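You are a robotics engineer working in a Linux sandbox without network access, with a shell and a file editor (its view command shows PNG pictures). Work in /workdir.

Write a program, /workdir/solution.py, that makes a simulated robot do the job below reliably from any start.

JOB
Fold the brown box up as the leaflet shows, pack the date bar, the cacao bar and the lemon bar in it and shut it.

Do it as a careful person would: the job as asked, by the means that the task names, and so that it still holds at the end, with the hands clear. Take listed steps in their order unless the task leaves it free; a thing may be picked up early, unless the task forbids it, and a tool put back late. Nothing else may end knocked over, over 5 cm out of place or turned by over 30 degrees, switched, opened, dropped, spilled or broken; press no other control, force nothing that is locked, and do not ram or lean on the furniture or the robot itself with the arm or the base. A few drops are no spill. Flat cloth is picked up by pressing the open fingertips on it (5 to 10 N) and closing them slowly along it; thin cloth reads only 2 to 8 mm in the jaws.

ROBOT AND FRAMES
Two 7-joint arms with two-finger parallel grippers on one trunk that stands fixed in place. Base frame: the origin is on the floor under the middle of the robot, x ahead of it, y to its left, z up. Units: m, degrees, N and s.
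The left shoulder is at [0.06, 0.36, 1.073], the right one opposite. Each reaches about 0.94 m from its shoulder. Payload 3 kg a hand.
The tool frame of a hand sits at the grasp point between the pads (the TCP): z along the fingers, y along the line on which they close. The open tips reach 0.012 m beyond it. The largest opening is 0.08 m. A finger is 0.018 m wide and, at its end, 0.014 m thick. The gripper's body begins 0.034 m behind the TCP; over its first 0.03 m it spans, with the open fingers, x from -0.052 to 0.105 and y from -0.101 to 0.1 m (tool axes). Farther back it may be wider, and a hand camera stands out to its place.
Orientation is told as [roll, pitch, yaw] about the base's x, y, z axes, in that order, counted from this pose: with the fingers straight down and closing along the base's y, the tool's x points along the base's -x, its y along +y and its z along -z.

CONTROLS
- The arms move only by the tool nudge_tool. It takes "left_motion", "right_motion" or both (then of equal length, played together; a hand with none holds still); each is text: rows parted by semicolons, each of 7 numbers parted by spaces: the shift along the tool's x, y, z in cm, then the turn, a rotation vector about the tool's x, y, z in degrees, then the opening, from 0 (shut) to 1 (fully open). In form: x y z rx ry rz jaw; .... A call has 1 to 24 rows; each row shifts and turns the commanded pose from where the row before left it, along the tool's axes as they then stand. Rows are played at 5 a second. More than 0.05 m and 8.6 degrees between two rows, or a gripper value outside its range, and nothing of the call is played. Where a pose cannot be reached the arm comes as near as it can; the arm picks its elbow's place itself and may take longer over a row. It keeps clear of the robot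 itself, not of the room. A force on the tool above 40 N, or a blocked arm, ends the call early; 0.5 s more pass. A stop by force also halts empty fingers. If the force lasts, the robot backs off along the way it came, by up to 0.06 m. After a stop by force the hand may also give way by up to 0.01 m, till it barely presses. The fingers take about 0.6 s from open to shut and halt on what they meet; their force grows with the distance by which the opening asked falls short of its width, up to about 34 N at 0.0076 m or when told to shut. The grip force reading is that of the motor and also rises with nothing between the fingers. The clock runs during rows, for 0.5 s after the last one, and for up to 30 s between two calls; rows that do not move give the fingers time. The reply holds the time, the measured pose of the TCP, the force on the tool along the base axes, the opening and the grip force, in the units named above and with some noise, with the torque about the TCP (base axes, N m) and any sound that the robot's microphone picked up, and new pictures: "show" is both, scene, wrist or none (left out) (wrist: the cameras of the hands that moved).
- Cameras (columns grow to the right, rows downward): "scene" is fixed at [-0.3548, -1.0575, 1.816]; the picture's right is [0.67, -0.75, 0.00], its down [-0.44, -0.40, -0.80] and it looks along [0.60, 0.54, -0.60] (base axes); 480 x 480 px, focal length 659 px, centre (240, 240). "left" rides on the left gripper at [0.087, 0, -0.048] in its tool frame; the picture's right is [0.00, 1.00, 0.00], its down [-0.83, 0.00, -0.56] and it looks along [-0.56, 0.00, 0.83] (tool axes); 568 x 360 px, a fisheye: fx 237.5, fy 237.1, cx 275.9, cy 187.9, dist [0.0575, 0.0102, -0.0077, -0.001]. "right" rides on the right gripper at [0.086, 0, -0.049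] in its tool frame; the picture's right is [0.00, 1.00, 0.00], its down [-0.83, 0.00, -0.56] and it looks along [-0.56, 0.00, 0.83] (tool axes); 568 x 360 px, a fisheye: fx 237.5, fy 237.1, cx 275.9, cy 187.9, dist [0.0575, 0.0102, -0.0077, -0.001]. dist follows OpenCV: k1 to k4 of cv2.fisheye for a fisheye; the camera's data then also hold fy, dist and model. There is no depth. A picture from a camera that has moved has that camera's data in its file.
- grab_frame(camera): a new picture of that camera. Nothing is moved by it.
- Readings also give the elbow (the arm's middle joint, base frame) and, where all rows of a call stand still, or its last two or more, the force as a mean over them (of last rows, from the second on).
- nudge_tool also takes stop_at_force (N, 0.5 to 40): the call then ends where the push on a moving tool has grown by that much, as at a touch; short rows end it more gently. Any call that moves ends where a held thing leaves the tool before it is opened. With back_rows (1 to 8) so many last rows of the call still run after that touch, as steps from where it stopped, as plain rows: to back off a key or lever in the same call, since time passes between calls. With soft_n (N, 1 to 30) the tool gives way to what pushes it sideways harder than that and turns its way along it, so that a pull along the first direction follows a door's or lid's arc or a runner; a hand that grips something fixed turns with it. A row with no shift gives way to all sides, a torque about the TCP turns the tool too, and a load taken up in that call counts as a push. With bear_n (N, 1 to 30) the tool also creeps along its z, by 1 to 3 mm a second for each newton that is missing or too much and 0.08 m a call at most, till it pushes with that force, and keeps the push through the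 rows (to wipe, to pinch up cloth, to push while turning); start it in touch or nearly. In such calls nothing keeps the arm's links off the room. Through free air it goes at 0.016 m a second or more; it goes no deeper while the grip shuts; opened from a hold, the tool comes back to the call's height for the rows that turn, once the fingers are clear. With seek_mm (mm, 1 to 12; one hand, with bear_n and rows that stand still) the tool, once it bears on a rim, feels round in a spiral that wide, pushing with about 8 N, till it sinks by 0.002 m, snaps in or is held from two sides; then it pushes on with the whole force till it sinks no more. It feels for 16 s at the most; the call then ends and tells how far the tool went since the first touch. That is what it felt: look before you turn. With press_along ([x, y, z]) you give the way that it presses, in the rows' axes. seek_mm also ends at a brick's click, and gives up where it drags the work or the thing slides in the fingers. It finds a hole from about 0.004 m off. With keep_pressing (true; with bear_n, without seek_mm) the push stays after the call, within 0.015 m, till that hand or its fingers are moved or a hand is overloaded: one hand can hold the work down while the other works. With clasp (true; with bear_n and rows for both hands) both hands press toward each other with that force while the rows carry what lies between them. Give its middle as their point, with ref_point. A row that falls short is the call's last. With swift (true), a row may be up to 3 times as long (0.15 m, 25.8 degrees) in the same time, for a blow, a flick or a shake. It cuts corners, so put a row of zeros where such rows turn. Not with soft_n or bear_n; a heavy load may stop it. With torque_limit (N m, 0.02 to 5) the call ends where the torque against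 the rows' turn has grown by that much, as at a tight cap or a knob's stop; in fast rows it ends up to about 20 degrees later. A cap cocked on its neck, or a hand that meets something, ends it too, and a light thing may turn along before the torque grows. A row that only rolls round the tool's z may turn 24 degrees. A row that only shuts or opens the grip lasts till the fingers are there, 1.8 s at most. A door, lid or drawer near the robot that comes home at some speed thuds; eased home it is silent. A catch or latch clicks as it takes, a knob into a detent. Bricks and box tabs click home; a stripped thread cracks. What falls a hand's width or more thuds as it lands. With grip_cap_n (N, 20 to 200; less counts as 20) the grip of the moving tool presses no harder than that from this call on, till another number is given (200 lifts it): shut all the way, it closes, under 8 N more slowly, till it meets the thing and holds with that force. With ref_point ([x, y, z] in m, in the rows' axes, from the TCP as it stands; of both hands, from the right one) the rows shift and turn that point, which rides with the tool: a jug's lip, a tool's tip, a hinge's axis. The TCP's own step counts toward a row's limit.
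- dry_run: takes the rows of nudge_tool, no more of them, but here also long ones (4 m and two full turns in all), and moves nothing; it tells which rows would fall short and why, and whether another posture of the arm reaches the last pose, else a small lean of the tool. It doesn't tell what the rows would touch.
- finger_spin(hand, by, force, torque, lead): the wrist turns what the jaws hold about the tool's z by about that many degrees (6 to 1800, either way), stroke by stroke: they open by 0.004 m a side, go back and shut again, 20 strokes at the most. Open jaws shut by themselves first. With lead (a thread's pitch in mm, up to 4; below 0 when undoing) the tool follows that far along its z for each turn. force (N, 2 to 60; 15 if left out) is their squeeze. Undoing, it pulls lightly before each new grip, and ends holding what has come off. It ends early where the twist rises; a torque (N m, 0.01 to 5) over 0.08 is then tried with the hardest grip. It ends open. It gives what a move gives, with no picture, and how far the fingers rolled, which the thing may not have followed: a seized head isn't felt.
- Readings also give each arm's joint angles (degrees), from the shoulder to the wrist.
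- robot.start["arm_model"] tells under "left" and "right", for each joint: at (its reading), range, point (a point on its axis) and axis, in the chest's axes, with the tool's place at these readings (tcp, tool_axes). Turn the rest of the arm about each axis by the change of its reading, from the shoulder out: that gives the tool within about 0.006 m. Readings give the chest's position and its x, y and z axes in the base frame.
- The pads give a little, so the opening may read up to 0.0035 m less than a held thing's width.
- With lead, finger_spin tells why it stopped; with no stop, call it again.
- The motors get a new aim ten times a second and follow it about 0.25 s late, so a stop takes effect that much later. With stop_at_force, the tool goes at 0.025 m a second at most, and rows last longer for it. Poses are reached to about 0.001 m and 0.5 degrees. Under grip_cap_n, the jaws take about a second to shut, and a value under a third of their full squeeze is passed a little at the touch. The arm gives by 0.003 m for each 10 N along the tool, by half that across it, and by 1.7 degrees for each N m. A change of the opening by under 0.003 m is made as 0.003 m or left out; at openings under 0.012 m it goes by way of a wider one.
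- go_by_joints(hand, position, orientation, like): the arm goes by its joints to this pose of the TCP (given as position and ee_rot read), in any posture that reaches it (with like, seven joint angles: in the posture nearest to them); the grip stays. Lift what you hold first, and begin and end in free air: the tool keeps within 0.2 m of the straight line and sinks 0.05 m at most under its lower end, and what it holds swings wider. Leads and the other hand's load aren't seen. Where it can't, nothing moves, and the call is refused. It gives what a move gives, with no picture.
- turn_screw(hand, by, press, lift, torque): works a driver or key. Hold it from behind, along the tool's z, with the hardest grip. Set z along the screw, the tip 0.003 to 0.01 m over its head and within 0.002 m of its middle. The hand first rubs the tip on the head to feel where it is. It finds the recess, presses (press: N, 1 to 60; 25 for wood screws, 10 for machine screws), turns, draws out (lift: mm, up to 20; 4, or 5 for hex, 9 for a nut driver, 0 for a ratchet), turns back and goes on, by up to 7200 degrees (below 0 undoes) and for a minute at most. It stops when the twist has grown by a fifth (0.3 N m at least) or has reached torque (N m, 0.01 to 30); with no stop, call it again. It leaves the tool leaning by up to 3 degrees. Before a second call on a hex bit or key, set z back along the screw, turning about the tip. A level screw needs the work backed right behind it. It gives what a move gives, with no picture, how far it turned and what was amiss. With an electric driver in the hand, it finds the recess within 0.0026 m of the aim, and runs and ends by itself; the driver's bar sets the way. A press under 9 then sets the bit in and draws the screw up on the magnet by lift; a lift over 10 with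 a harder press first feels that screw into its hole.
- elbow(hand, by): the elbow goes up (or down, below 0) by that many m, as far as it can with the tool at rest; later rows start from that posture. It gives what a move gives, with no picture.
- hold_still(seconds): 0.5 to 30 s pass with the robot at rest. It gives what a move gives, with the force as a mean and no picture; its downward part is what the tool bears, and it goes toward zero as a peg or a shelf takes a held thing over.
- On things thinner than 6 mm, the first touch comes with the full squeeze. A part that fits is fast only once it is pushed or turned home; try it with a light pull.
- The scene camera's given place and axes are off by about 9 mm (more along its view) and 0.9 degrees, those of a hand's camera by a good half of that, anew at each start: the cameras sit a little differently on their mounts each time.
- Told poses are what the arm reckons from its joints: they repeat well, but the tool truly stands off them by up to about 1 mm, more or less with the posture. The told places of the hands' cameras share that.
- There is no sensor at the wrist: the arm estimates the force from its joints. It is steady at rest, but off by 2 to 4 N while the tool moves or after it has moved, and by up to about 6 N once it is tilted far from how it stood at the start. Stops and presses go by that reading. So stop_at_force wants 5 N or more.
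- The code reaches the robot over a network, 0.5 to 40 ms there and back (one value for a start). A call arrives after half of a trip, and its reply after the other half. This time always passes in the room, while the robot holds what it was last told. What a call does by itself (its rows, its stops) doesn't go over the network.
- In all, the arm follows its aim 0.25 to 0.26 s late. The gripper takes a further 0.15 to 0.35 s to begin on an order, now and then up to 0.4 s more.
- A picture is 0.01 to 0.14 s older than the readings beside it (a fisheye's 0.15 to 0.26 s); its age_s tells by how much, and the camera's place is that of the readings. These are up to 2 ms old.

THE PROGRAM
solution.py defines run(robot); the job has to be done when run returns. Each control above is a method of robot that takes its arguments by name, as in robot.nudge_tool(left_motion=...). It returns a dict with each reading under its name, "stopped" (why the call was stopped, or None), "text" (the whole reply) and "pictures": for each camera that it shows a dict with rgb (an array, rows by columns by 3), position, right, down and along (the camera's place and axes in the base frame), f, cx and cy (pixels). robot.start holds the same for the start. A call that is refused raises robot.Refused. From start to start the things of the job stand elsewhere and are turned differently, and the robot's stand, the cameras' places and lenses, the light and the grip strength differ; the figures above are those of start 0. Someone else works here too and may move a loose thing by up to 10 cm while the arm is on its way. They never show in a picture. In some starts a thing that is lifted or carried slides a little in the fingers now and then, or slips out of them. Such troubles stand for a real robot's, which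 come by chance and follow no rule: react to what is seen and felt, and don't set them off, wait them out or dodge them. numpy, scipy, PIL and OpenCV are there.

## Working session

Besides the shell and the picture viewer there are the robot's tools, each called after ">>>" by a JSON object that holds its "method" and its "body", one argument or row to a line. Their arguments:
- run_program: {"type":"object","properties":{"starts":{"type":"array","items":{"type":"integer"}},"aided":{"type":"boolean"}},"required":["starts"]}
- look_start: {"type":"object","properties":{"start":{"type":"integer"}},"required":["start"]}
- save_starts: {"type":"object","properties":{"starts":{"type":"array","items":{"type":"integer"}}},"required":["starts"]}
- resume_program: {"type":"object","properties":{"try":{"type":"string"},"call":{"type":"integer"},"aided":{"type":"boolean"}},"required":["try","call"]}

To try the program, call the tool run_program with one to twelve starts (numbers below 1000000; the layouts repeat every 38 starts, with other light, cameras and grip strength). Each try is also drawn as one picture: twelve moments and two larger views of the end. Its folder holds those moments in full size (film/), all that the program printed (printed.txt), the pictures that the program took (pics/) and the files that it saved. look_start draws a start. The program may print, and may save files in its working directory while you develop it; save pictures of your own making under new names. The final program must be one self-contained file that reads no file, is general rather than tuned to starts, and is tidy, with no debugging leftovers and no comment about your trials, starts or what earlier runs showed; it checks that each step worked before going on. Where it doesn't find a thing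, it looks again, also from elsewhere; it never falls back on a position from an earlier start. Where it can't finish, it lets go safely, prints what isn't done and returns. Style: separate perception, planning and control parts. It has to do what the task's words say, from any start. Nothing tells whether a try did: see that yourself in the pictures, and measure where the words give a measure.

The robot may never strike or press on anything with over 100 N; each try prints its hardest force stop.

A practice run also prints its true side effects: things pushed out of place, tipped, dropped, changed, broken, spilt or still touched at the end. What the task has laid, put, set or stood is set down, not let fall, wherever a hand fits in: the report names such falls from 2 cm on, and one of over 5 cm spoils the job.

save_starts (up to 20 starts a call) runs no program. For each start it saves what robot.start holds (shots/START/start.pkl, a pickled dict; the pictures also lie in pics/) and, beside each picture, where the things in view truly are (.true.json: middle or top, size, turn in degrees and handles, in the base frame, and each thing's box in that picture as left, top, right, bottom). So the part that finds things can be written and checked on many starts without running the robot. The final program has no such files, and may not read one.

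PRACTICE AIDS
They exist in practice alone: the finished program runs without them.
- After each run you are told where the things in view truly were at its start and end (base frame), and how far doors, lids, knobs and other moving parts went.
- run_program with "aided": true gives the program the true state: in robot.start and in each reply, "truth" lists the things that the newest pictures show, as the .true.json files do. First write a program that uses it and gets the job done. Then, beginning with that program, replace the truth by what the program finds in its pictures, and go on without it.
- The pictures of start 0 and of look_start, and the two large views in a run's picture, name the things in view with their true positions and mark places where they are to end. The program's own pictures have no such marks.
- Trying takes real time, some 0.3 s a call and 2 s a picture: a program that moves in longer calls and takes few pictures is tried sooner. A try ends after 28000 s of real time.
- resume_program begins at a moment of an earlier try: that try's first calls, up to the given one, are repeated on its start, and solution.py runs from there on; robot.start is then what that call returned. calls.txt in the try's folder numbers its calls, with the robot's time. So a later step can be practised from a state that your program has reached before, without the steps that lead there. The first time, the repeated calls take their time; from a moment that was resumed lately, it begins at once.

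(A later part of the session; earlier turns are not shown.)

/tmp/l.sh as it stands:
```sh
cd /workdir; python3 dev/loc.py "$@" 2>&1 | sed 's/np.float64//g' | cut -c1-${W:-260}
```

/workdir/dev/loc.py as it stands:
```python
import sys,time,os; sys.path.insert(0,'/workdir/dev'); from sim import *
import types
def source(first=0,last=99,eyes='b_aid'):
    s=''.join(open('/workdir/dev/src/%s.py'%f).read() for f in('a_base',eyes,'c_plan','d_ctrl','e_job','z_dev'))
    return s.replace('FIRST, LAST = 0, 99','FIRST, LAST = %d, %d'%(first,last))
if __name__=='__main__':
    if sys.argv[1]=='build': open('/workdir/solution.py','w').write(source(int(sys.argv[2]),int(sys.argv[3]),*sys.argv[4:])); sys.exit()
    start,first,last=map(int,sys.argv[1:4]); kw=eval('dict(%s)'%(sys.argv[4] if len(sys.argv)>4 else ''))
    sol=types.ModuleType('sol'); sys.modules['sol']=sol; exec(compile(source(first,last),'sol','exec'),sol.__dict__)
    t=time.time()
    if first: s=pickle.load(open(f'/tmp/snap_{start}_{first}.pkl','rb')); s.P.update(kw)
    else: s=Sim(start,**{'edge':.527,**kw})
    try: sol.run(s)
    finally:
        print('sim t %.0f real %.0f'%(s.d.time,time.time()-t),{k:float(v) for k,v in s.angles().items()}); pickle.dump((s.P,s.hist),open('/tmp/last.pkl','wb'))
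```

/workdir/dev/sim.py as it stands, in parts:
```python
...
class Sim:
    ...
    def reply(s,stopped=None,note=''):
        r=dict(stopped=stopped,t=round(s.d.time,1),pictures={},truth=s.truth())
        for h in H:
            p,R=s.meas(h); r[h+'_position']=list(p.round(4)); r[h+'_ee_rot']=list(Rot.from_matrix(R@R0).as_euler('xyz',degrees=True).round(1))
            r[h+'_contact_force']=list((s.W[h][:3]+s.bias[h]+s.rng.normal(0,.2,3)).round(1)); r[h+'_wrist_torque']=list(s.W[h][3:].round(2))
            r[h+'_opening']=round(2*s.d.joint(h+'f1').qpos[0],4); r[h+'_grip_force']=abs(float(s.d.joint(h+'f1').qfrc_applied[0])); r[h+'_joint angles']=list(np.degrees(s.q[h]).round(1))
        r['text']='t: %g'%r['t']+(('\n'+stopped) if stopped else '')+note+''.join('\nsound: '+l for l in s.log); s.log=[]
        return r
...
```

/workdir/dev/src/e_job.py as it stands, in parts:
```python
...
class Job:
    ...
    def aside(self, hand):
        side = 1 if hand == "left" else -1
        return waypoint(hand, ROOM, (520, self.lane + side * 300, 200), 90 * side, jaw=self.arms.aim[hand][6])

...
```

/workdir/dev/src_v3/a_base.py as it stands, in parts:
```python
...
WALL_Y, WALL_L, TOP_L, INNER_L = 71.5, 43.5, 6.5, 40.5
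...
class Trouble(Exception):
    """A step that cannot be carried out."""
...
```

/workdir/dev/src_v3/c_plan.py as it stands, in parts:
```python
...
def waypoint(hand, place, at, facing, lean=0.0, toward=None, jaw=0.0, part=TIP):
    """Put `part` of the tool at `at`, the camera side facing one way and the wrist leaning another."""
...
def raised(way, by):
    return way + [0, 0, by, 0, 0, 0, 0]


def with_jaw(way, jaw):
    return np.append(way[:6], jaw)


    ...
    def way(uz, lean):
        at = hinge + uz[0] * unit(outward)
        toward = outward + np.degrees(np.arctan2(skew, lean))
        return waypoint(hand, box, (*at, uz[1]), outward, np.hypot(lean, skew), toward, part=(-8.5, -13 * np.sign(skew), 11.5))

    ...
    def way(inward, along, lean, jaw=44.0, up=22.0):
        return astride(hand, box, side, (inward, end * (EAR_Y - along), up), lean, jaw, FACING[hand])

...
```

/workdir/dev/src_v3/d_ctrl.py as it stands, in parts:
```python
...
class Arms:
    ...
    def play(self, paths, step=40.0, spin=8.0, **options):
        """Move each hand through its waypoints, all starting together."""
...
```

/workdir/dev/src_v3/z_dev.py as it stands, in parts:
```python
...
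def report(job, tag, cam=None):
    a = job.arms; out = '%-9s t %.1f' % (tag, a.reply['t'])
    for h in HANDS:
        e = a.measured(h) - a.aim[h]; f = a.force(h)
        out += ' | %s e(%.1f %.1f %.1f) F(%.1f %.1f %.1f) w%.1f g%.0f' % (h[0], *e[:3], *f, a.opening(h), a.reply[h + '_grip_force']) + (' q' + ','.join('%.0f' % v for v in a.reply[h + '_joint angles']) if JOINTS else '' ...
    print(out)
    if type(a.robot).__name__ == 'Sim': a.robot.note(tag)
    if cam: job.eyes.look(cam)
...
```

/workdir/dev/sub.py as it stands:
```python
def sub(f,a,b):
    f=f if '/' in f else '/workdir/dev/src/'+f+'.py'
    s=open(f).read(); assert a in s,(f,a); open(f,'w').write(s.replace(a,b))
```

View /workdir/dev/v/a.png

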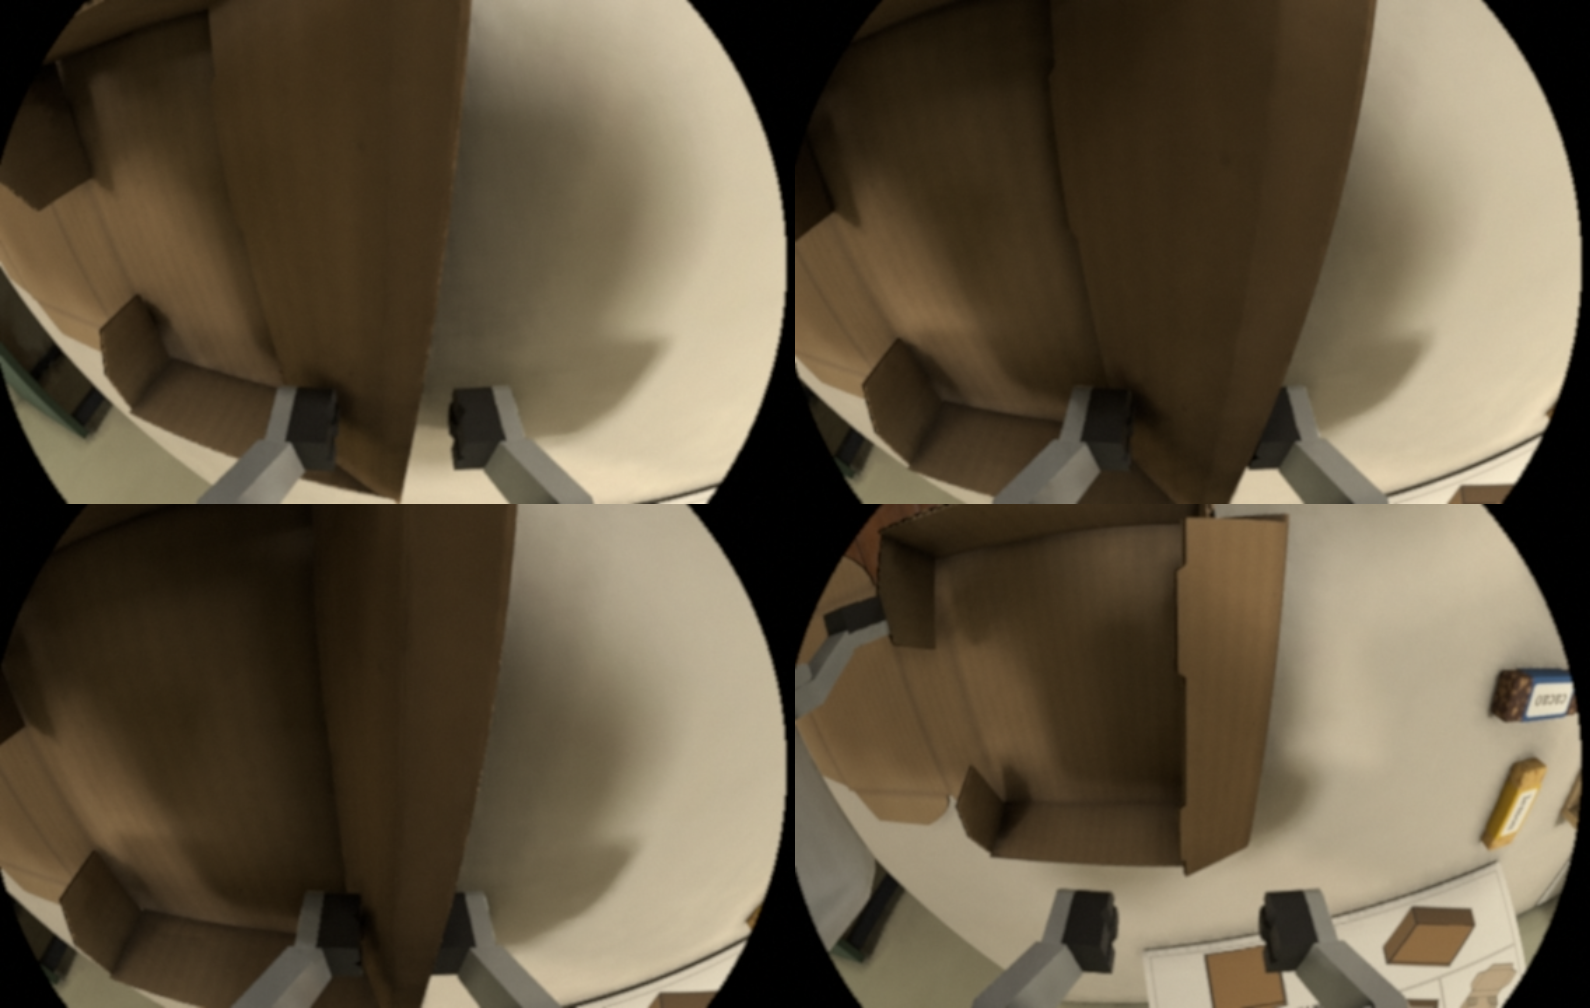

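```bash
cd /workdir; python3 - <<'E'
import sys,re; sys.path.insert(0,'dev')
from sub import sub
sub('e_job','''        for w in down:''','''        arms.play({"right": [arms.aim["right"] + behind, self.aside("right")]}, 30)
        for w in down:''')
sub('c_plan','''((27, 18), (23, 9), (19, 0))]
    pinch = [way((-TOP_L / 2 - (w - 9.5) / 2, 19), 0, 0, w) for w in (22, 15)] + [way((-TOP_L / 2, 19), 0, 0, 0)] * 3''','''((27, 18), (23, 9), (19, 0), (7, 0))]
    pinch = [way((-TOP_L / 2 - (w - 9.5) / 2, 7), 0, 0, w) for w in (22, 15)] + [way((-TOP_L / 2, 7), 0, 0, 0)] * 3''')
sub('e_job','''        arms.play({"left": pinch}, 5); report(self, "pinched", "left")
''','''        for w in pinch[:4]: arms.play({"left": [w] * 2}, 5); report(self, "pinched", "left")
''')
E
W=200 bash /tmp/l.sh 1 6 6 | tail -22;  python3 dev/loc.py build 6 6
```

```text
freed     t 138.7 | l e(0.8 -1.2 5.7) F(-1.5 -1.7 8.8) w31.2 g2 | r e(-0.2 -0.1 -0.2) F(0.6 -0.3 -1.3) w30.0 g0
    SEE [(0.6249), (-0.1988), (0.7415)] 164.9 0.0 rs=88 ls=88 rfe=90 lfe=90 rbe=90 lbe=90 fw=86 wt=81 iw=7
down      t 142.3 | l e(0.9 -1.3 7.3) F(-0.5 0.6 10.1) w31.2 g1 | r e(0.1 0.0 -0.1) F(0.8 1.6 -0.2) w30.0 g0
    SEE [(0.6249), (-0.1988), (0.7415)] 164.9 0.0 rs=89 ls=89 rfe=92 lfe=91 rbe=90 lbe=90 fw=88 wt=92 iw=7
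down      t 143.2 | l e(1.4 -0.8 7.8) F(-0.5 1.4 12.1) w31.0 g0 | r e(0.1 0.0 -0.1) F(0.5 1.0 -0.5) w30.0 g0
    SEE [(0.6249), (-0.1988), (0.7415)] 164.9 0.0 rs=90 ls=90 rfe=91 lfe=91 rbe=90 lbe=90 fw=89 wt=96 iw=26
down      t 144.1 | l e(1.4 -2.1 6.0) F(0.4 -1.9 8.7) w31.1 g1 | r e(0.1 0.0 -0.1) F(0.8 1.2 -0.3) w30.0 g0
    SEE [(0.6249), (-0.1987), (0.7415)] 164.9 0.0 rs=90 ls=90 rfe=90 lfe=90 rbe=90 lbe=90 fw=88 wt=94 iw=46
down      t 145.2 | l e(0.7 -1.9 3.8) F(0.1 -1.5 6.0) w31.1 g1 | r e(0.1 0.0 -0.1) F(0.6 1.3 -0.8) w30.0 g0
    SEE [(0.6255), (-0.1957), (0.7415)] 165.0 0.0 rs=89 ls=89 rfe=90 lfe=90 rbe=90 lbe=89 fw=88 wt=92 iw=60
pinched   t 146.3 | l e(0.2 -0.2 0.1) F(-0.8 -1.4 -1.0) w22.5 g4 | r e(0.1 0.0 -0.1) F(0.7 1.0 -0.3) w30.0 g0
    SEE [(0.626), (-0.1906), (0.7419)] 165.2 0.3 rs=89 ls=89 rfe=90 lfe=90 rbe=90 lbe=89 fw=89 wt=86 iw=76
pinched   t 147.2 | l e(0.1 -0.3 0.0) F(-0.6 -1.1 -0.1) w15.3 g3 | r e(0.1 0.0 -0.1) F(0.7 1.5 -0.6) w30.0 g0
    SEE [(0.626), (-0.1904), (0.7421)] 165.2 0.4 rs=89 ls=89 rfe=90 lfe=90 rbe=90 lbe=89 fw=89 wt=85 iw=86
  > sound: click
pinched   t 148.1 | l e(0.1 -0.1 -0.2) F(-0.3 -1.4 -0.4) w9.2 g34 | r e(0.1 0.0 -0.1) F(0.6 1.3 -0.5) w30.0 g0
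    SEE [(0.6259), (-0.1905), (0.7416)] 165.2 0.1 rs=89 ls=89 rfe=90 lfe=90 rbe=90 lbe=89 fw=90 wt=90 iw=90
pinched   t 149.0 | l e(0.1 -0.0 -0.2) F(-0.7 -1.6 -1.1) w9.2 g34 | r e(0.1 0.0 -0.1) F(0.7 1.5 -0.2) w30.0 g0
    SEE [(0.626), (-0.1904), (0.7416)] 165.2 0.1 rs=89 ls=89 rfe=90 lfe=90 rbe=89 lbe=89 fw=90 wt=90 iw=90
    SEE [(0.626), (-0.1904), (0.7415)] 165.2 0.0 rs=89 ls=89 rfe=90 lfe=90 rbe=89 lbe=89 fw=90 wt=90 iw=90
   -- hand gap (16, 129.7, 'left_body', 'right_wrist') arm gap (62, 129.7, (5, 4), '37,60,-2,68,35,46,-2', '10,41,-2,106,25,29,-88') touch {} maxF 13
sim t 151 real 7 {'right side': 89.1, 'left side': 89.1, 'right front ear': 89.8, 'left front ear': 89.8, 'right back ear': 89.4, 'left back ear': 89.2, 'front wall': 89.7, 'wall top': 90.1, 'inner wa
```

>>> {"method": "resume_program", "body": {
  "try": "017_start1",
  "call": 80,
  "aided": true
}}

```text
start 1: the program ran to its end; ended at 174 s after 44 calls; force stops 0; side effects: none; picture: runs/020_start1/film.png
truly, at the start (base frame, m): brown box middle [0.642, -0.163, 0.741], turned 176.0 degrees; date bar middle [0.613, 0.154, 0.749], turned 143.0 degrees; brown box inside top [0.642, -0.164, 0.743], turned 176.0 degrees; cacao bar middle [0.695, 0.129, 0.749], turned 174.0 degrees; lemon bar middle [0.808, 0.141, 0.749], turned -93.0 degrees; brown box right side middle [0.539, -0.156, 0.741], turned to 0.0 degrees (shut 90.0, open 0.0); pothos cutting middle [0.669, 0.285, 0.824], turned -20.0 degrees; brown box right front ear middle [0.546, -0.061, 0.741], turned to -0.0 degrees (shut 90.0, open 0.0); brown box right back ear middle [0.533, -0.248, 0.741], turned to 0.0 degrees (shut 90.0, open 0.0); pothos cutting middle [0.723, 0.285, 0.824], turned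 20.0 degrees; brown box front wall middle [0.648, -0.07, 0.741], turned to -0.0 degrees (shut 90.0, open 0.0); brown box back wall middle [0.636, -0.256, 0.741], turned to -0.0 degrees (shut 90.0, open 0.0); brown box wall top middle [0.65, -0.045, 0.741], turned to -0.0 degrees (shut 90.0, open 0.0); glass tube middle [0.669, 0.375, 0.813], turned -90.0 degrees; brown box inner wall middle [0.652, -0.02, 0.741], turned to 0.0 degrees (shut 90.0, open 0.0); brown box right lid wing middle [0.537, -0.34, 0.741], turned to 0.0 degrees (shut 90.0, open 0.0)
truly, at the end (base frame, m): brown box middle [0.631, -0.19, 0.742], turned 165.0 degrees; date bar middle [0.613, 0.154, 0.749], turned 143.0 degrees; brown box inside top [0.63, -0.191, 0.743], turned 165.0 degrees; cacao bar middle [0.695, 0.129, 0.749], turned 174.0 degrees; lemon bar middle [0.808, 0.141, 0.749], turned -93.0 degrees; brown box wall top middle [0.648, -0.123, 0.785], turned to 75.7 degrees (shut 90.0, open 0.0); brown box inner wall middle [0.647, -0.127, 0.765], turned to 103.0 degrees (shut 90.0, open 0.0); brown box front wall middle [0.649, -0.12, 0.763], turned to 89.5 degrees (shut 90.0, open 0.0); brown box right front ear middle [0.595, -0.109, 0.764], turned to 89.6 degrees (shut 90.0, open 0.0); brown box left side middle [0.71, -0.211, 0.763], turned to 88.3 degrees (shut 90.0, open 0.0); brown box right side middle [0.551, -0.168, 0.763], turned to 88.3 degrees (shut 90.0, open 0.0); brown box left back ear middle [0.669, -0.27, 0.764], turned to 91.5 degrees (shut 90.0, open 0.0); brown box right back ear middle [0.557, -0.24, 0.764], turned to 92.3 degrees (shut 90.0, open 0.0); brown box back wall middle [0.606, -0.28, 0.742], turned to -0.1 degrees (shut 90.0, open 0.0); brown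 box lid flap middle [0.562, -0.445, 0.742], turned to 0.0 degrees (shut 90.0, open 0.0); brown box lid middle [0.584, -0.365, 0.741], turned to 0.0 degrees (shut 90.0, open 0.0)
truly, parts that move: brown box right side turns from 90 (shut) to 0 (open) degrees: 0 at the start, 0 to 91.8 on the way, 88.3 at the end; brown box right front ear turns from 90 (shut) to 0 (open) degrees: -0 at the start, -0 to 117.7 on the way, 89.6 at the end; brown box right back ear turns from 90 (shut) to 0 (open) degrees: 0 at the start, 0 to 92.9 on the way, 92.3 at the end; brown box front wall turns from 90 (shut) to 0 (open) degrees: -0 at the start, -0 to 92.7 on the way, 89.5 at the end; brown box back wall turns from 90 (shut) to 0 (open) degrees: -0 at the start, -0.5 to 0.4 on the way, -0.1 at the end; brown box wall top turns from 90 (shut) to 0 (open) degrees: -0 at the start, -0 to 98.6 on the way, 75.7 at the end; brown box inner wall turns from 90 (shut) to 0 (open) degrees: 0 at the start, 0 to 108.3 on the way, 103 at the end; brown box right lid wing turns from 90 (shut) to 0 (open) degrees: 0 at the start, 0 to 0.2 on the way, 0.2 at the end
2) w31.5 g3 | r e(-0.2 0.2 -2.4) F(-0.1 -0.9 -0.1) w29.5 g0
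    SEE [0.627, -0.2, 0.741] 165.0 0 wt=80 iw=8 fw=86 lfe=93 ls=86 lbe=92 rfe=107 rs=85 rbe=93
second    t 156.3 | l e(-0.1 -1.8 5.1) F(-3.6 2.5 8.4) w31.4 g2 | r e(0.1 -0.6 -2.5) F(1.0 -1.8 0.6) w2.7 g44
    SEE [0.625, -0.201, 0.741] 163.0 0 wt=82 iw=8 fw=84 rs=85 rbe=93 lfe=91 rfe=105 ls=86 lbe=92
upright   t 157.3 | l e(-0.1 -1.4 3.5) F(-2.8 2.1 5.2) w31.4 g2 | r e(-0.1 -0.2 -0.2) F(-0.9 -2.3 5.0) w2.7 g44
    SEE [0.626, -0.2, 0.741] 164.0 0 wt=87 iw=8 fw=85 rs=90 rbe=93 lfe=92 rfe=92 ls=88 lbe=92
freed     t 159.8 | l e(0.0 -1.3 3.4) F(-1.3 1.6 4.0) w31.4 g1 | r e(-0.6 0.2 -2.1) F(-0.4 1.8 1.0) w29.5 g0
    SEE [0.626, -0.2, 0.741] 164.0 0 wt=88 iw=8 fw=84 lfe=91 rs=88 rbe=93 rfe=92 ls=88 lbe=92
down      t 163.7 | l e(0.2 -2.8 6.0) F(1.1 1.5 7.9) w31.4 g2 | r e(0.5 2.1 1.2) F(-0.9 1.3 0.2) w29.5 g0
    SEE [0.627, -0.2, 0.741] 164.0 0 wt=93 fw=88 iw=9 lfe=95 rfe=96 ls=90 rs=90 lbe=92 rbe=93
down      t 164.6 | l e(1.0 -2.5 9.6) F(-0.6 2.6 12.2) w31.2 g0 | r e(0.7 1.7 1.5) F(-1.1 0.5 -0.4) w29.5 g0
    SEE [0.627, -0.2, 0.741] 164.0 0 wt=98 fw=89 iw=20 lfe=94 rfe=94 ls=92 rs=92 lbe=92 rbe=93
down      t 165.6 | l e(-0.4 -1.9 3.1) F(0.0 -0.3 6.2) w31.4 g1 | r e(0.6 1.8 1.6) F(-1.3 0.8 -0.2) w29.5 g0
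    SEE [0.629, -0.191, 0.741] 165.0 0 iw=37 wt=99 fw=91 lfe=91 rfe=91 ls=91 rs=91 lbe=92 rbe=93
down      t 166.7 | l e(0.4 -1.9 4.5) F(1.1 1.3 4.4) w31.4 g2 | r e(0.6 1.8 1.6) F(-1.8 0.7 0.0) w29.5 g0
    SEE [0.629, -0.191, 0.741] 165.0 0 iw=47 fw=91 wt=99 lfe=91 rfe=91 ls=91 rs=91 lbe=92 rbe=93
pinched   t 167.9 | l e(-0.0 -1.9 2.0) F(-0.8 -0.9 4.0) w23.8 g11 | r e(0.7 1.8 1.6) F(-1.6 0.8 0.1) w29.5 g0
    SEE [0.63, -0.19, 0.741] 165.0 0 iw=62 fw=89 wt=96 lfe=90 rfe=90 ls=90 rs=90 lbe=92 rbe=92
pinched   t 168.8 | l e(0.4 -2.2 2.4) F(-1.4 1.0 4.6) w18.8 g23 | r e(0.7 1.7 1.6) F(-1.3 1.2 -0.1) w29.5 g0
    SEE [0.63, -0.189, 0.741] 165.0 0 iw=82 fw=90 wt=82 lfe=90 rfe=90 ls=88 rs=88 lbe=92 rbe=92
pinched   t 169.9 | l e(0.2 -1.3 2.6) F(-0.5 0.2 7.3) w8.9 g44 | r e(0.6 1.7 1.6) F(-1.4 1.0 0.0) w29.5 g0
    SEE [0.63, -0.191, 0.742] 165.0 0 fw=90 iw=108 wt=72 lfe=90 rfe=90 ls=88 rs=88 lbe=92 rbe=92
pinched   t 170.8 | l e(0.2 -1.2 2.6) F(-0.3 -0.7 5.6) w8.9 g44 | r e(0.6 1.7 1.6) F(-1.5 1.2 -0.1) w29.5 g0
    SEE [0.63, -0.19, 0.742] 165.0 0 fw=90 iw=108 wt=72 lfe=90 rfe=90 ls=88 rs=88 lbe=92 rbe=92
    SEE [0.631, -0.19, 0.742] 165.0 0 wt=76 iw=103 fw=90 lfe=90 rfe=90 ls=88 rs=88 lbe=92 rbe=92
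```

```bash
cd /workdir; grep -n -i "heard\|>" runs/020_start1/printed.txt; python3 - <<'E'
import cv2,glob,numpy as np
f=sorted(glob.glob('runs/020_start1/pics/*_left.png'))[-6:]
ims=[cv2.resize(cv2.convertScaleAbs(cv2.imread(x),alpha=2.0),None,fx=1.4,fy=1.4) for x in (f[0],f[2],f[4],f[5])]
cv2.imwrite('dev/v/a.png',np.vstack([np.hstack(ims[:2]),np.hstack(ims[2:])]))
E
tail -5 runs/020_start1/calls.txt
```

```text
120 169.9 s grab_frame
121 170.8 s nudge_tool
122 170.8 s grab_frame
123 173.8 s nudge_tool
124 173.8 s grab_frame
```

View /workdir/dev/v/a.png

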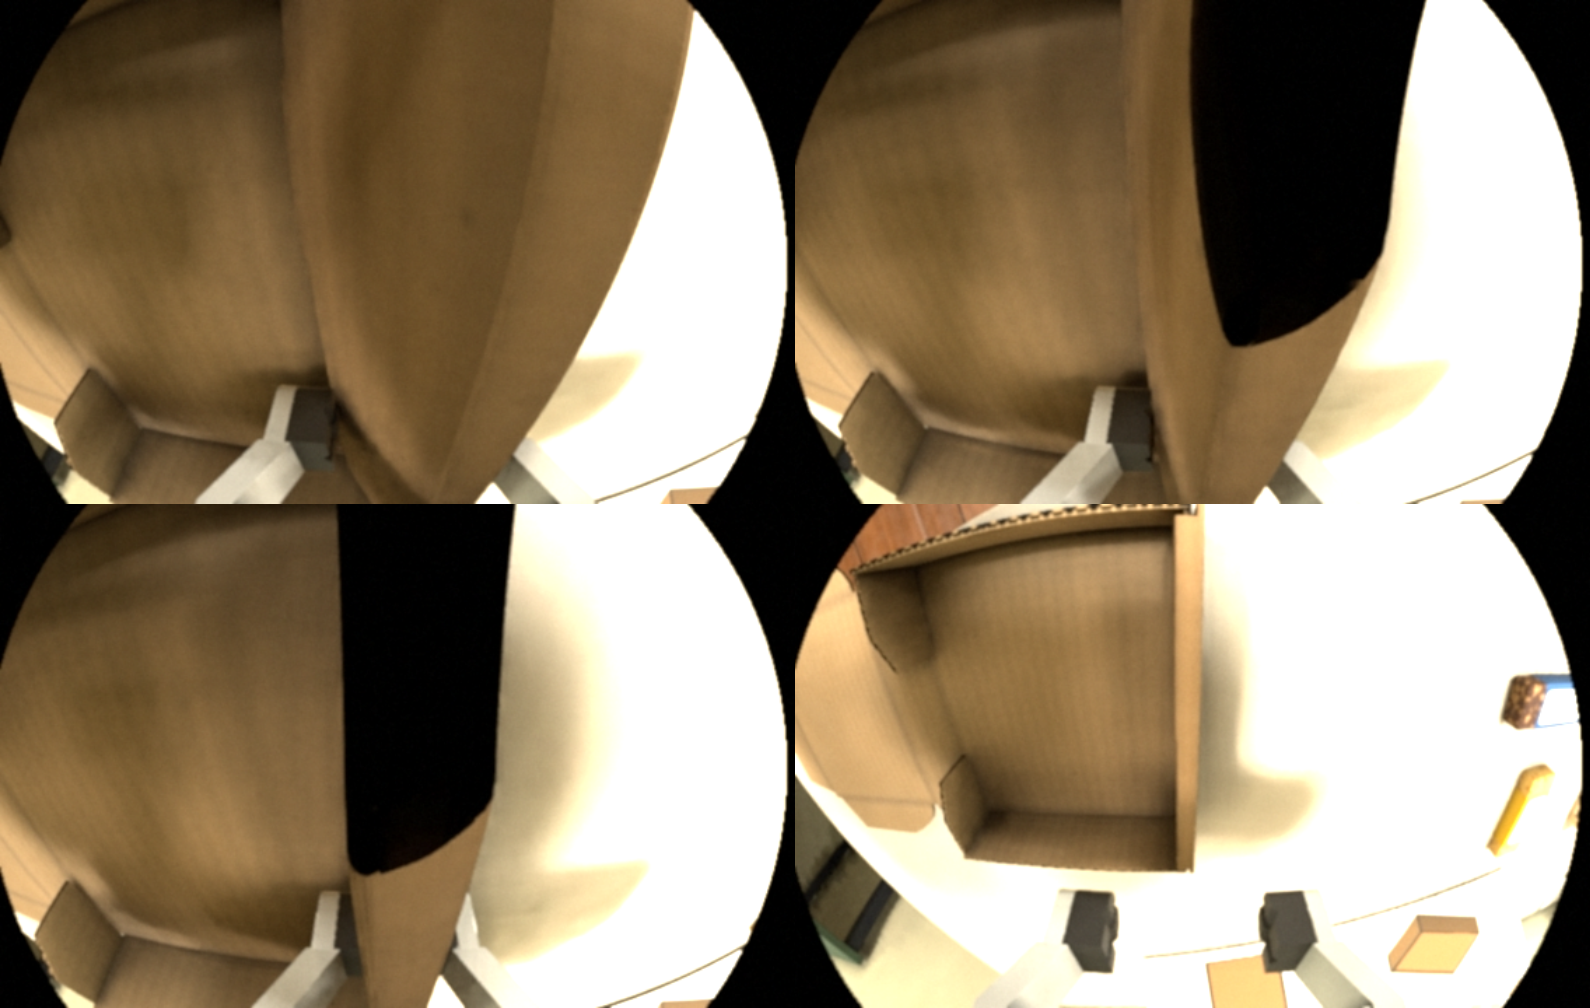

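```bash
cd /workdir; python3 - <<'E'
import sys,re; sys.path.insert(0,'dev')
from sub import sub
sub('e_job','''        for w in pinch[:4]: arms.play({"left": [w] * 2}, 5); report(self, "pinched", "left")
        free = with_jaw(pinch[-1], 40)
        arms.play({"left": [free] * 3 + [raised(free, 100)]}, 20)
''','''        arms.play({"left": pinch}, 5); report(self, "pinched", "left")
        free = with_jaw(pinch[-1], 30)
        arms.play({"left": [free] * 3 + [raised(free, 55)]}, 20); report(self, "open", "left")
        seat = waypoint("left", goal, (0, -WALL_Y + 4, 48), 0)
        arms.play({"left": [raised(seat, 14)] * 4 + [raised(seat, 3)]}, 20)
        for z in (0, -3, -6, -9, -12, -15):
            arms.play({"left": [raised(seat, z)]}, 20); report(self, "seat", "left")
        arms.play({"left": [raised(seat, 5), raised(seat, 100)]}, 20)
''')
sub('z_dev',"if type(arms.robot).__name__ == 'Sim' and arms.reply['stopped'] and not arms.robot.P.get('goon'): raise SystemExit","if arms.reply['stopped']: raise Trouble('stopped')")
sub('z_dev',"            getattr(job, name)()","            try: getattr(job, name)()\n            except Trouble as e: print('TROUBLE', e); return")
sub('e_job','''        for w in down: arms.play({"left": [w]}, 5); report(self, "down", "left")''','''        arms.play({"left": down}, 5); report(self, "down", "left")''')
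E
W=200 bash /tmp/l.sh 1 6 12 | grep -v SEE| tail -52;  python3 dev/loc.py build 6 12
```

```text
seat      t 152.1 | l e(0.3 -0.5 9.9) F(-4.0 2.9 14.7) w-1.5 g19 | r e(0.1 0.0 -0.1) F(-0.4 0.7 -0.5) w30.0 g0
seat      t 152.8 | l e(0.4 -0.6 12.9) F(-5.2 3.9 18.9) w-1.5 g19 | r e(0.1 0.0 -0.1) F(-0.0 0.9 -0.3) w30.0 g0
== s7_turn
   -- hand gap (16, 129.7, 'left_body', 'right_wrist') arm gap (62, 129.7, (5, 4), '37,60,-2,68,35,46,-2', '10,41,-2,106,25,29,-88') touch {} maxF 19
gripped   t 159.2 | l e(-0.1 0.1 -0.1) F(0.3 -0.8 0.9) w-1.6 g19 | r e(0.0 0.3 0.1) F(0.2 -0.3 1.5) w3.0 g32
carried   t 161.9 | l e(-0.1 0.1 -0.1) F(0.3 -0.9 0.2) w-1.6 g19 | r e(0.0 0.3 0.1) F(0.5 1.0 -0.0) w3.0 g32
== s8_flap
   -- hand gap (9,) arm gap (172, 156.1, (6, 4), '34,13,-2,121,0,45,-43', '10,28,-2,113,1,38,-71') touch {} maxF 3
entered   t 172.7 | l e(0.1 0.0 -0.0) F(-1.0 -0.0 0.2) w-1.6 g19 | r e(0.4 0.1 8.8) F(-3.6 -0.8 16.2) w-1.6 g19
lifted    t 174.4 | l e(-2.6 1.0 -1.6) F(-5.5 2.4 -1.0) w-1.6 g19 | r e(2.3 0.1 8.8) F(-0.3 -0.7 15.6) w-1.6 g19
over      t 176.5 | l e(-2.4 -1.7 4.5) F(-5.8 0.0 8.0) w-1.6 g19 | r e(3.5 -0.2 8.8) F(1.5 -0.9 14.6) w-1.6 g19
== s9_wings
   -- hand gap (25, 176.3, 'left_body', 'right_block') arm gap (43, 176.1, (6, 5), '67,49,-17,107,-12,0,71', '-7,34,18,126,17,31,-187') touch {} maxF 16
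entered   t 184.9 | l e(-0.0 -0.0 -0.0) F(-0.4 1.2 0.3) w-1.6 g19 | r e(0.7 0.1 9.2) F(-3.9 -0.6 17.0) w-1.5 g19
lifted    t 186.6 | l e(-0.5 2.0 -0.9) F(-1.2 4.7 -1.0) w-1.6 g19 | r e(0.9 -0.1 9.2) F(-3.7 -1.0 17.0) w-1.5 g19
over      t 188.7 | l e(1.7 2.3 5.2) F(0.7 7.2 10.6) w-1.6 g19 | r e(1.2 -0.2 9.3) F(-3.5 -0.7 16.6) w-1.5 g19
entered   t 195.5 | l e(0.5 -0.4 9.2) F(-2.3 3.3 15.8) w-1.5 g19 | r e(-0.1 -0.2 -0.2) F(0.3 -0.8 -0.1) w-1.6 g19
lifted    t 197.2 | l e(0.7 -0.3 9.2) F(-2.0 3.1 15.8) w-1.5 g19 | r e(-1.2 -2.1 -1.2) F(-1.7 -4.3 -1.6) w-1.6 g19
over      t 199.3 | l e(0.9 -0.4 9.3) F(-2.2 2.9 15.8) w-1.5 g19 | r e(1.1 -4.4 5.1) F(-1.1 -8.1 11.3) w-1.5 g19
== s10_back
   -- hand gap (32, 188.3, 'left_block', 'right_block') arm gap (41, 188.3, (6, 4), '12,56,33,105,-28,12,-34', '4,31,8,132,35,15,-110') touch {} maxF 18
gripped   t 206.3 | l e(0.0 0.0 0.0) F(0.3 0.1 0.8) w-1.6 g19 | r e(0.2 0.0 0.2) F(0.8 -0.4 0.8) w3.0 g32
carried   t 208.8 | l e(0.0 0.0 0.0) F(0.2 -0.4 1.2) w-1.6 g19 | r e(0.5 -0.2 0.3) F(1.2 -1.4 0.0) w3.0 g32
entered   t 218.6 | l e(0.4 -0.4 9.2) F(-3.2 3.0 15.1) w-1.5 g19 | r e(-0.5 -0.1 -0.3) F(-0.9 -1.2 -1.3) w-1.6 g19
lifted    t 223.3 | l e(0.6 -0.6 9.2) F(-2.8 2.7 14.8) w-1.5 g19 | r e(-0.9 -0.4 -0.8) F(-0.7 -1.2 -1.4) w-1.6 g19
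over      t 225.8 | l e(0.7 -0.6 9.2) F(-2.8 2.7 14.9) w-1.5 g19 | r e(-0.6 -0.7 -1.0) F(-1.8 -2.1 -1.4) w-1.6 g19
== s11_pack
   -- hand gap (9,) arm gap (81, 225.3, (6, 6), '32,56,11,82,-14,42,-57', '0,5,14,142,58,28,-109') touch {} maxF 14
picked    t 235.5 | l e(0.0 0.3 -0.1) F(0.3 0.0 1.4) w34.0 g34 | r e(-0.2 -0.1 -0.3) F(-0.8 0.8 -0.4) w-1.6 g19
placed    t 242.5 | l e(-0.0 -0.3 0.4) F(0.2 -0.9 -1.7) w40.0 g0 | r e(-0.2 -0.1 -0.3) F(-1.0 0.5 -0.6) w-1.6 g19
[[27.9, 2.6, -0.0], [-6.5, -288.5, 11.0], [-111.1, -333.0, -76.0]]
picked    t 247.6 | l e(0.2 0.3 0.2) F(-0.2 -0.9 0.9) w34.0 g34 | r e(-0.2 -0.1 -0.3) F(-1.2 0.3 -0.2) w-1.6 g19
placed    t 256.7 | l e(-0.2 -0.3 0.3) F(0.1 -1.2 -1.8) w40.0 g0 | r e(-0.2 -0.1 -0.3) F(-0.6 0.6 -0.3) w-1.6 g19
[[45.5, 2.4, -0.3], [-52.8, 2.8, -0.4], [-115.2, -332.4, -76.3]]
picked    t 269.4 | l e(0.3 0.1 0.3) F(0.2 0.4 1.9) w34.0 g34 | r e(-0.2 -0.1 -0.3) F(-0.7 0.6 -0.2) w-1.6 g19
placed    t 277.6 | l e(-0.1 -0.2 0.1) F(-0.7 -0.9 -1.1) w40.0 g0 | r e(-0.2 -0.1 -0.3) F(-0.8 0.6 -0.7) w-1.6 g19
[[48.4, 2.3, 0.1], [-52.7, 2.8, -0.4], [-3.9, 2.7, -0.1]]
== s12_shut
   -- hand gap (9,) arm gap (211, 237.5, (6, 4), '37,47,8,84,-8,49,-58', '-9,-1,-7,139,0,41,-106') touch {} maxF 17
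entered   t 282.5 | l e(0.4 -0.4 6.2) F(-0.7 2.4 9.8) w-1.5 g19 | r e(0.0 -0.1 -0.0) F(-0.9 -1.8 -0.7) w-1.6 g19
lifted    t 288.9 | l e(0.7 -0.7 6.2) F(0.0 1.7 8.8) w-1.5 g19 | r e(0.8 -0.7 0.9) F(-0.0 -2.6 1.2) w-1.6 g19
lowered   t 293.1 | l e(0.0 0.1 -0.1) F(-0.2 -0.8 -0.6) w-1.6 g19 | r e(1.0 0.1 1.4) F(1.0 0.4 3.0) w-1.6 g19
tucked    t 294.8 | l e(1.0 1.7 -0.9) F(1.9 2.5 -0.9) w-1.6 g19 | r e(0.7 -0.8 2.1) F(-0.3 -1.7 4.4) w-1.6 g19
in        t 296.1 | l e(0.3 0.9 -0.7) F(0.1 0.7 -0.6) w-1.6 g19 | r e(0.7 -1.5 2.3) F(-0.4 -3.1 5.0) w-1.6 g19
away      t 297.6 | l e(-0.1 0.1 -0.2) F(-0.4 -1.2 0.4) w-1.6 g19 | r e(0.8 -1.0 1.5) F(-0.0 -1.7 3.1) w-1.6 g19
pressed   t 298.7 | l e(0.0 0.1 -0.1) F(-0.8 -1.0 0.2) w-1.6 g19 | r e(0.6 -0.9 1.7) F(-0.6 -2.2 4.2) w-1.6 g19
pressed   t 299.6 | l e(0.0 0.1 -0.1) F(-0.5 -1.2 -0.3) w-1.6 g19 | r e(0.7 -1.0 1.5) F(0.4 -0.8 4.0) w-1.6 g19
pressed   t 300.5 | l e(0.0 0.1 -0.1) F(-0.4 -1.6 -0.3) w-1.6 g19 | r e(0.6 -1.0 2.1) F(-0.6 -2.5 4.2) w-1.6 g19
pressed   t 301.2 | l e(0.0 0.1 -0.1) F(-0.3 -0.9 0.3) w-1.6 g19 | r e(0.6 -1.0 2.9) F(-0.2 -1.5 6.1) w-1.5 g19
done      t 304.9 | l e(0.0 0.1 -0.1) F(-0.6 -1.1 -0.3) w-1.6 g19 | r e(0.2 -0.1 -0.3) F(-0.8 0.2 -1.5) w-1.6 g19
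   -- hand gap (12, 295.7, 'left_block', 'right_block') arm gap (61, 295.5, (5, 4), '13,50,22,92,27,35,-101', '19,28,2,123,30,20,-78') touch {} maxF 9
sim t 305 real 34 {'right side': 89.1, 'left side': 89.1, 'right front ear': 89.8, 'left front ear': 89.8, 'right back ear': 88.8, 'left back ear': 88.8, 'front wall': 89.6, 'wall top': 90.1, 'inner w
```

>>> {"method": "resume_program", "body": {
  "try": "017_start1",
  "call": 80,
  "aided": true
}}

```text
start 1: the program ran to its end; ended at 325 s after 128 calls; force stops 1, the hardest at 42 N; side effects: bar date broken; bar cacao broken; bar lemon broken; bar box lid is still touched; picture: runs/021_start1/film.png
truly, at the start (base frame, m): brown box middle [0.642, -0.163, 0.741], turned 176.0 degrees; date bar middle [0.613, 0.154, 0.749], turned 143.0 degrees; brown box inside top [0.642, -0.164, 0.743], turned 176.0 degrees; cacao bar middle [0.695, 0.129, 0.749], turned 174.0 degrees; lemon bar middle [0.808, 0.141, 0.749], turned -93.0 degrees; brown box right side middle [0.539, -0.156, 0.741], turned to 0.0 degrees (shut 90.0, open 0.0); pothos cutting middle [0.669, 0.285, 0.824], turned -20.0 degrees; brown box right front ear middle [0.546, -0.061, 0.741], turned to -0.0 degrees (shut 90.0, open 0.0); brown box right back ear middle [0.533, -0.248, 0.741], turned to 0.0 degrees (shut 90.0, open 0.0); pothos cutting middle [0.723, 0.285, 0.824], turned 20.0 degrees; brown box front wall middle [0.648, -0.07, 0.741], turned to -0.0 degrees (shut 90.0, open 0.0); brown box back wall middle [0.636, -0.256, 0.741], turned to -0.0 degrees (shut 90.0, open 0.0); brown box wall top middle [0.65, -0.045, 0.741], turned to -0.0 degrees (shut 90.0, open 0.0); glass tube middle [0.669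, 0.375, 0.813], turned -90.0 degrees; brown box inner wall middle [0.652, -0.02, 0.741], turned to 0.0 degrees (shut 90.0, open 0.0); brown box right lid wing middle [0.537, -0.34, 0.741], turned to 0.0 degrees (shut 90.0, open 0.0)
truly, at the end (base frame, m): brown box middle [0.609, -0.133, 0.741], turned 162.0 degrees; date bar middle [0.574, -0.113, 0.752], turned 161.0 degrees; brown box inside top [0.609, -0.134, 0.743], turned 162.0 degrees; cacao bar middle [0.672, -0.148, 0.752], turned 159.0 degrees; lemon bar middle [0.611, -0.137, 0.752], turned 162.0 degrees; brown box lid middle [0.604, -0.148, 0.831], turned to 35.3 degrees (shut 90.0, open 0.0); brown box inner wall middle [0.634, -0.054, 0.788], turned to 57.1 degrees (shut 90.0, open 0.0); brown box wall top middle [0.64, -0.036, 0.775], turned to 50.9 degrees (shut 90.0, open 0.0); brown box lid flap middle [0.622, -0.092, 0.865], turned to 88.4 degrees (shut 90.0, open 0.0); brown box right lid wing middle [0.534, -0.112, 0.821], turned to 85.6 degrees (shut 90.0, open 0.0); brown box left lid wing middle [0.684, -0.16, 0.821], turned to 80.4 degrees (shut 90.0, open 0.0); brown box back wall middle [0.589, -0.197, 0.763], turned to 100.1 degrees (shut 90.0, open 0.0); brown box right back ear middle [0.528, -0.166, 0.768], turned to 120.1 degrees (shut 90.0, open 0.0); brown box left back ear middle [0.657, -0.207, 0.768], turned to 119.7 degrees (shut 90.0, open 0.0); brown box right side middle [0.526, -0.106, 0.762], turned to 72.8 degrees (shut 90.0, open 0.0); brown box left side middle [0.693, -0.159, 0.762], turned to 72.4 degrees (shut 90.0, open 0.0)
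truly, parts that move: brown box right side turns from 90 (shut) to 0 (open) degrees: 0 at the start, 0 to 90 on the way, 72.8 at the end; brown box right front ear turns from 90 (shut) to 0 (open) degrees: -0 at the start, -0 to 117.3 on the way, 86 at the end; brown box right back ear turns from 90 (shut) to 0 (open) degrees: 0 at the start, 0 to 120.1 on the way, 120.1 at the end; brown box front wall turns from 90 (shut) to 0 (open) degrees: -0 at the start, -0 to 92.5 on the way, 44.7 at the end; brown box back wall turns from 90 (shut) to 0 (open) degrees: -0 at the start, -0.2 to 100.1 on the way, 100.1 at the end; brown box wall top turns from 90 (shut) to 0 (open) degrees: -0 at the start, -0 to 97.2 on the way, 50.9 at the end; brown box inner wall turns from 90 (shut) to 0 (open) degrees: 0 at the start, 0 to 108.5 on the way, 57.1 at the end; brown box right lid wing turns from 90 (shut) to 0 (open) degrees: 0 at the start, 0 to 172 on the way, 85.6 at the end
-0.2) w0.0 g34 | r e(-0.2 0.3 0.5) F(-1.2 -0.6 1.1) w2.5 g45
    SEE [0.605, -0.143, 0.742] 163.0 0 lfe=91 ls=68 iw=56 lbe=92 fw=51 rfe=86 rbe=91 rs=72 llw=88
entered   t 244.1 | l e(1.2 -2.0 9.6) F(-4.5 5.6 17.4) w0.0 g34 | r e(-0.6 -0.3 0.0) F(-1.1 -2.1 2.0) w0.0 g32
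lifted    t 248.8 | l e(1.6 -2.3 9.6) F(-3.0 4.0 16.1) w0.0 g34 | r e(-0.2 -0.4 -0.6) F(-0.6 -0.6 0.7) w0.0 g32
over      t 251.3 | l e(1.6 -2.3 9.6) F(-1.9 4.0 16.6) w0.0 g34 | r e(0.3 -0.0 -0.8) F(-0.6 -1.9 1.2) w0.0 g32
    SEE [0.607, -0.144, 0.741] 163.0 0 lf=88 fw=51 iw=56 rlw=89 l=11 rs=72 lfe=91 bw=83 rbe=91 ls=68 lbe=92
    SEE [0.607, -0.144, 0.741] 163.0 0 fw=51 iw=56 lfe=91 lf=88 rbe=91 ls=68 bw=32 rlw=89 lbe=92 llw=88
== s11_pack
picked    t 262.8 | l e(0.3 -0.1 -0.8) F(-0.5 0.3 0.8) w16.3 g44 | r e(1.4 0.4 -1.4) F(1.3 -2.0 1.8) w0.0 g32
placed    t 270.4 | l e(-0.6 -1.1 0.6) F(-0.8 1.4 -1.1) w40.5 g0 | r e(1.3 0.4 -1.4) F(0.1 -0.6 0.0) w0.0 g32
    SEE [0.606, -0.144, 0.741] 163.0 0 rs=72 rbe=91 iw=56 rfe=86 fw=51 bw=32 wt=48 lbe=92 lfe=91 ls=68 rlw=89
[[27.3, 3.1, 0.0], [-5.3, -287.1, 11.0], [-109.8, -331.6, -76.0]]
picked    t 276.2 | l e(0.0 0.7 0.3) F(-0.7 0.7 -0.3) w23.9 g36 | r e(1.3 0.3 -1.4) F(0.4 -1.7 0.7) w0.0 g32
placed    t 285.9 | l e(0.1 -0.1 0.4) F(-0.2 0.7 -1.5) w40.1 g0 | r e(1.5 0.6 -1.5) F(-0.7 -1.3 1.1) w0.0 g32
    SEE [0.606, -0.144, 0.741] 163.0 0 iw=56 ls=68 lfe=91 lbe=92 fw=51 wt=48 bw=32 rbe=91 rs=72 llw=88
[[34.6, 3.2, 2.0], [-44.6, 2.1, 0.0], [-109.8, -331.6, -76.0]]
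picked    t 299.3 | l e(0.1 0.5 -0.1) F(0.2 0.5 1.1) w26.8 g44 | r e(1.3 0.5 -1.4) F(-0.7 -1.6 0.8) w0.0 g32
placed    t 307.8 | l e(-1.5 -0.3 0.0) F(0.4 0.1 -1.4) w39.7 g0 | r e(1.4 0.6 -1.4) F(-0.6 -0.3 1.1) w0.0 g32
    SEE [0.602, -0.143, 0.741] 163.0 0 iw=56 ls=68 lbe=92 lfe=91 fw=51 rbe=91 rs=72 bw=32 wt=48 llw=88
[[37.7, 3.2, 2.0], [-61.0, 1.2, -5.0], [-2.8, 2.3, 0.0]]
== s12_shut
entered   t 314.3 | l e(0.9 0.0 15.5) F(-8.8 6.4 32.3) w0.0 g34 | r e(-0.5 0.7 0.4) F(-0.4 -2.8 0.2) w0.0 g32
    SEE [0.602, -0.143, 0.741] 163.0 0 iw=57 wt=49 fw=50 lf=88 lfe=91 rlw=89 llw=88 rs=73 ls=69 lbe=92
lifted    t 320.8 | l e(1.5 -0.4 13.8) F(-5.9 5.2 27.7) w0.0 g34 | r e(0.1 0.6 0.3) F(0.6 -3.2 2.7) w0.0 g33
    SEE [0.603, -0.143, 0.742] 163.0 0 iw=57 l=20 wt=52 lf=88 fw=49 lfe=95 rlw=89 llw=88 rs=75 ls=72 bw=97
  > stopped in row 10 (right hand): the force on the tool passed its limit at 42 N (the readings are from after the stop); the commanded pose is now the measured one
TROUBLE stopped
```

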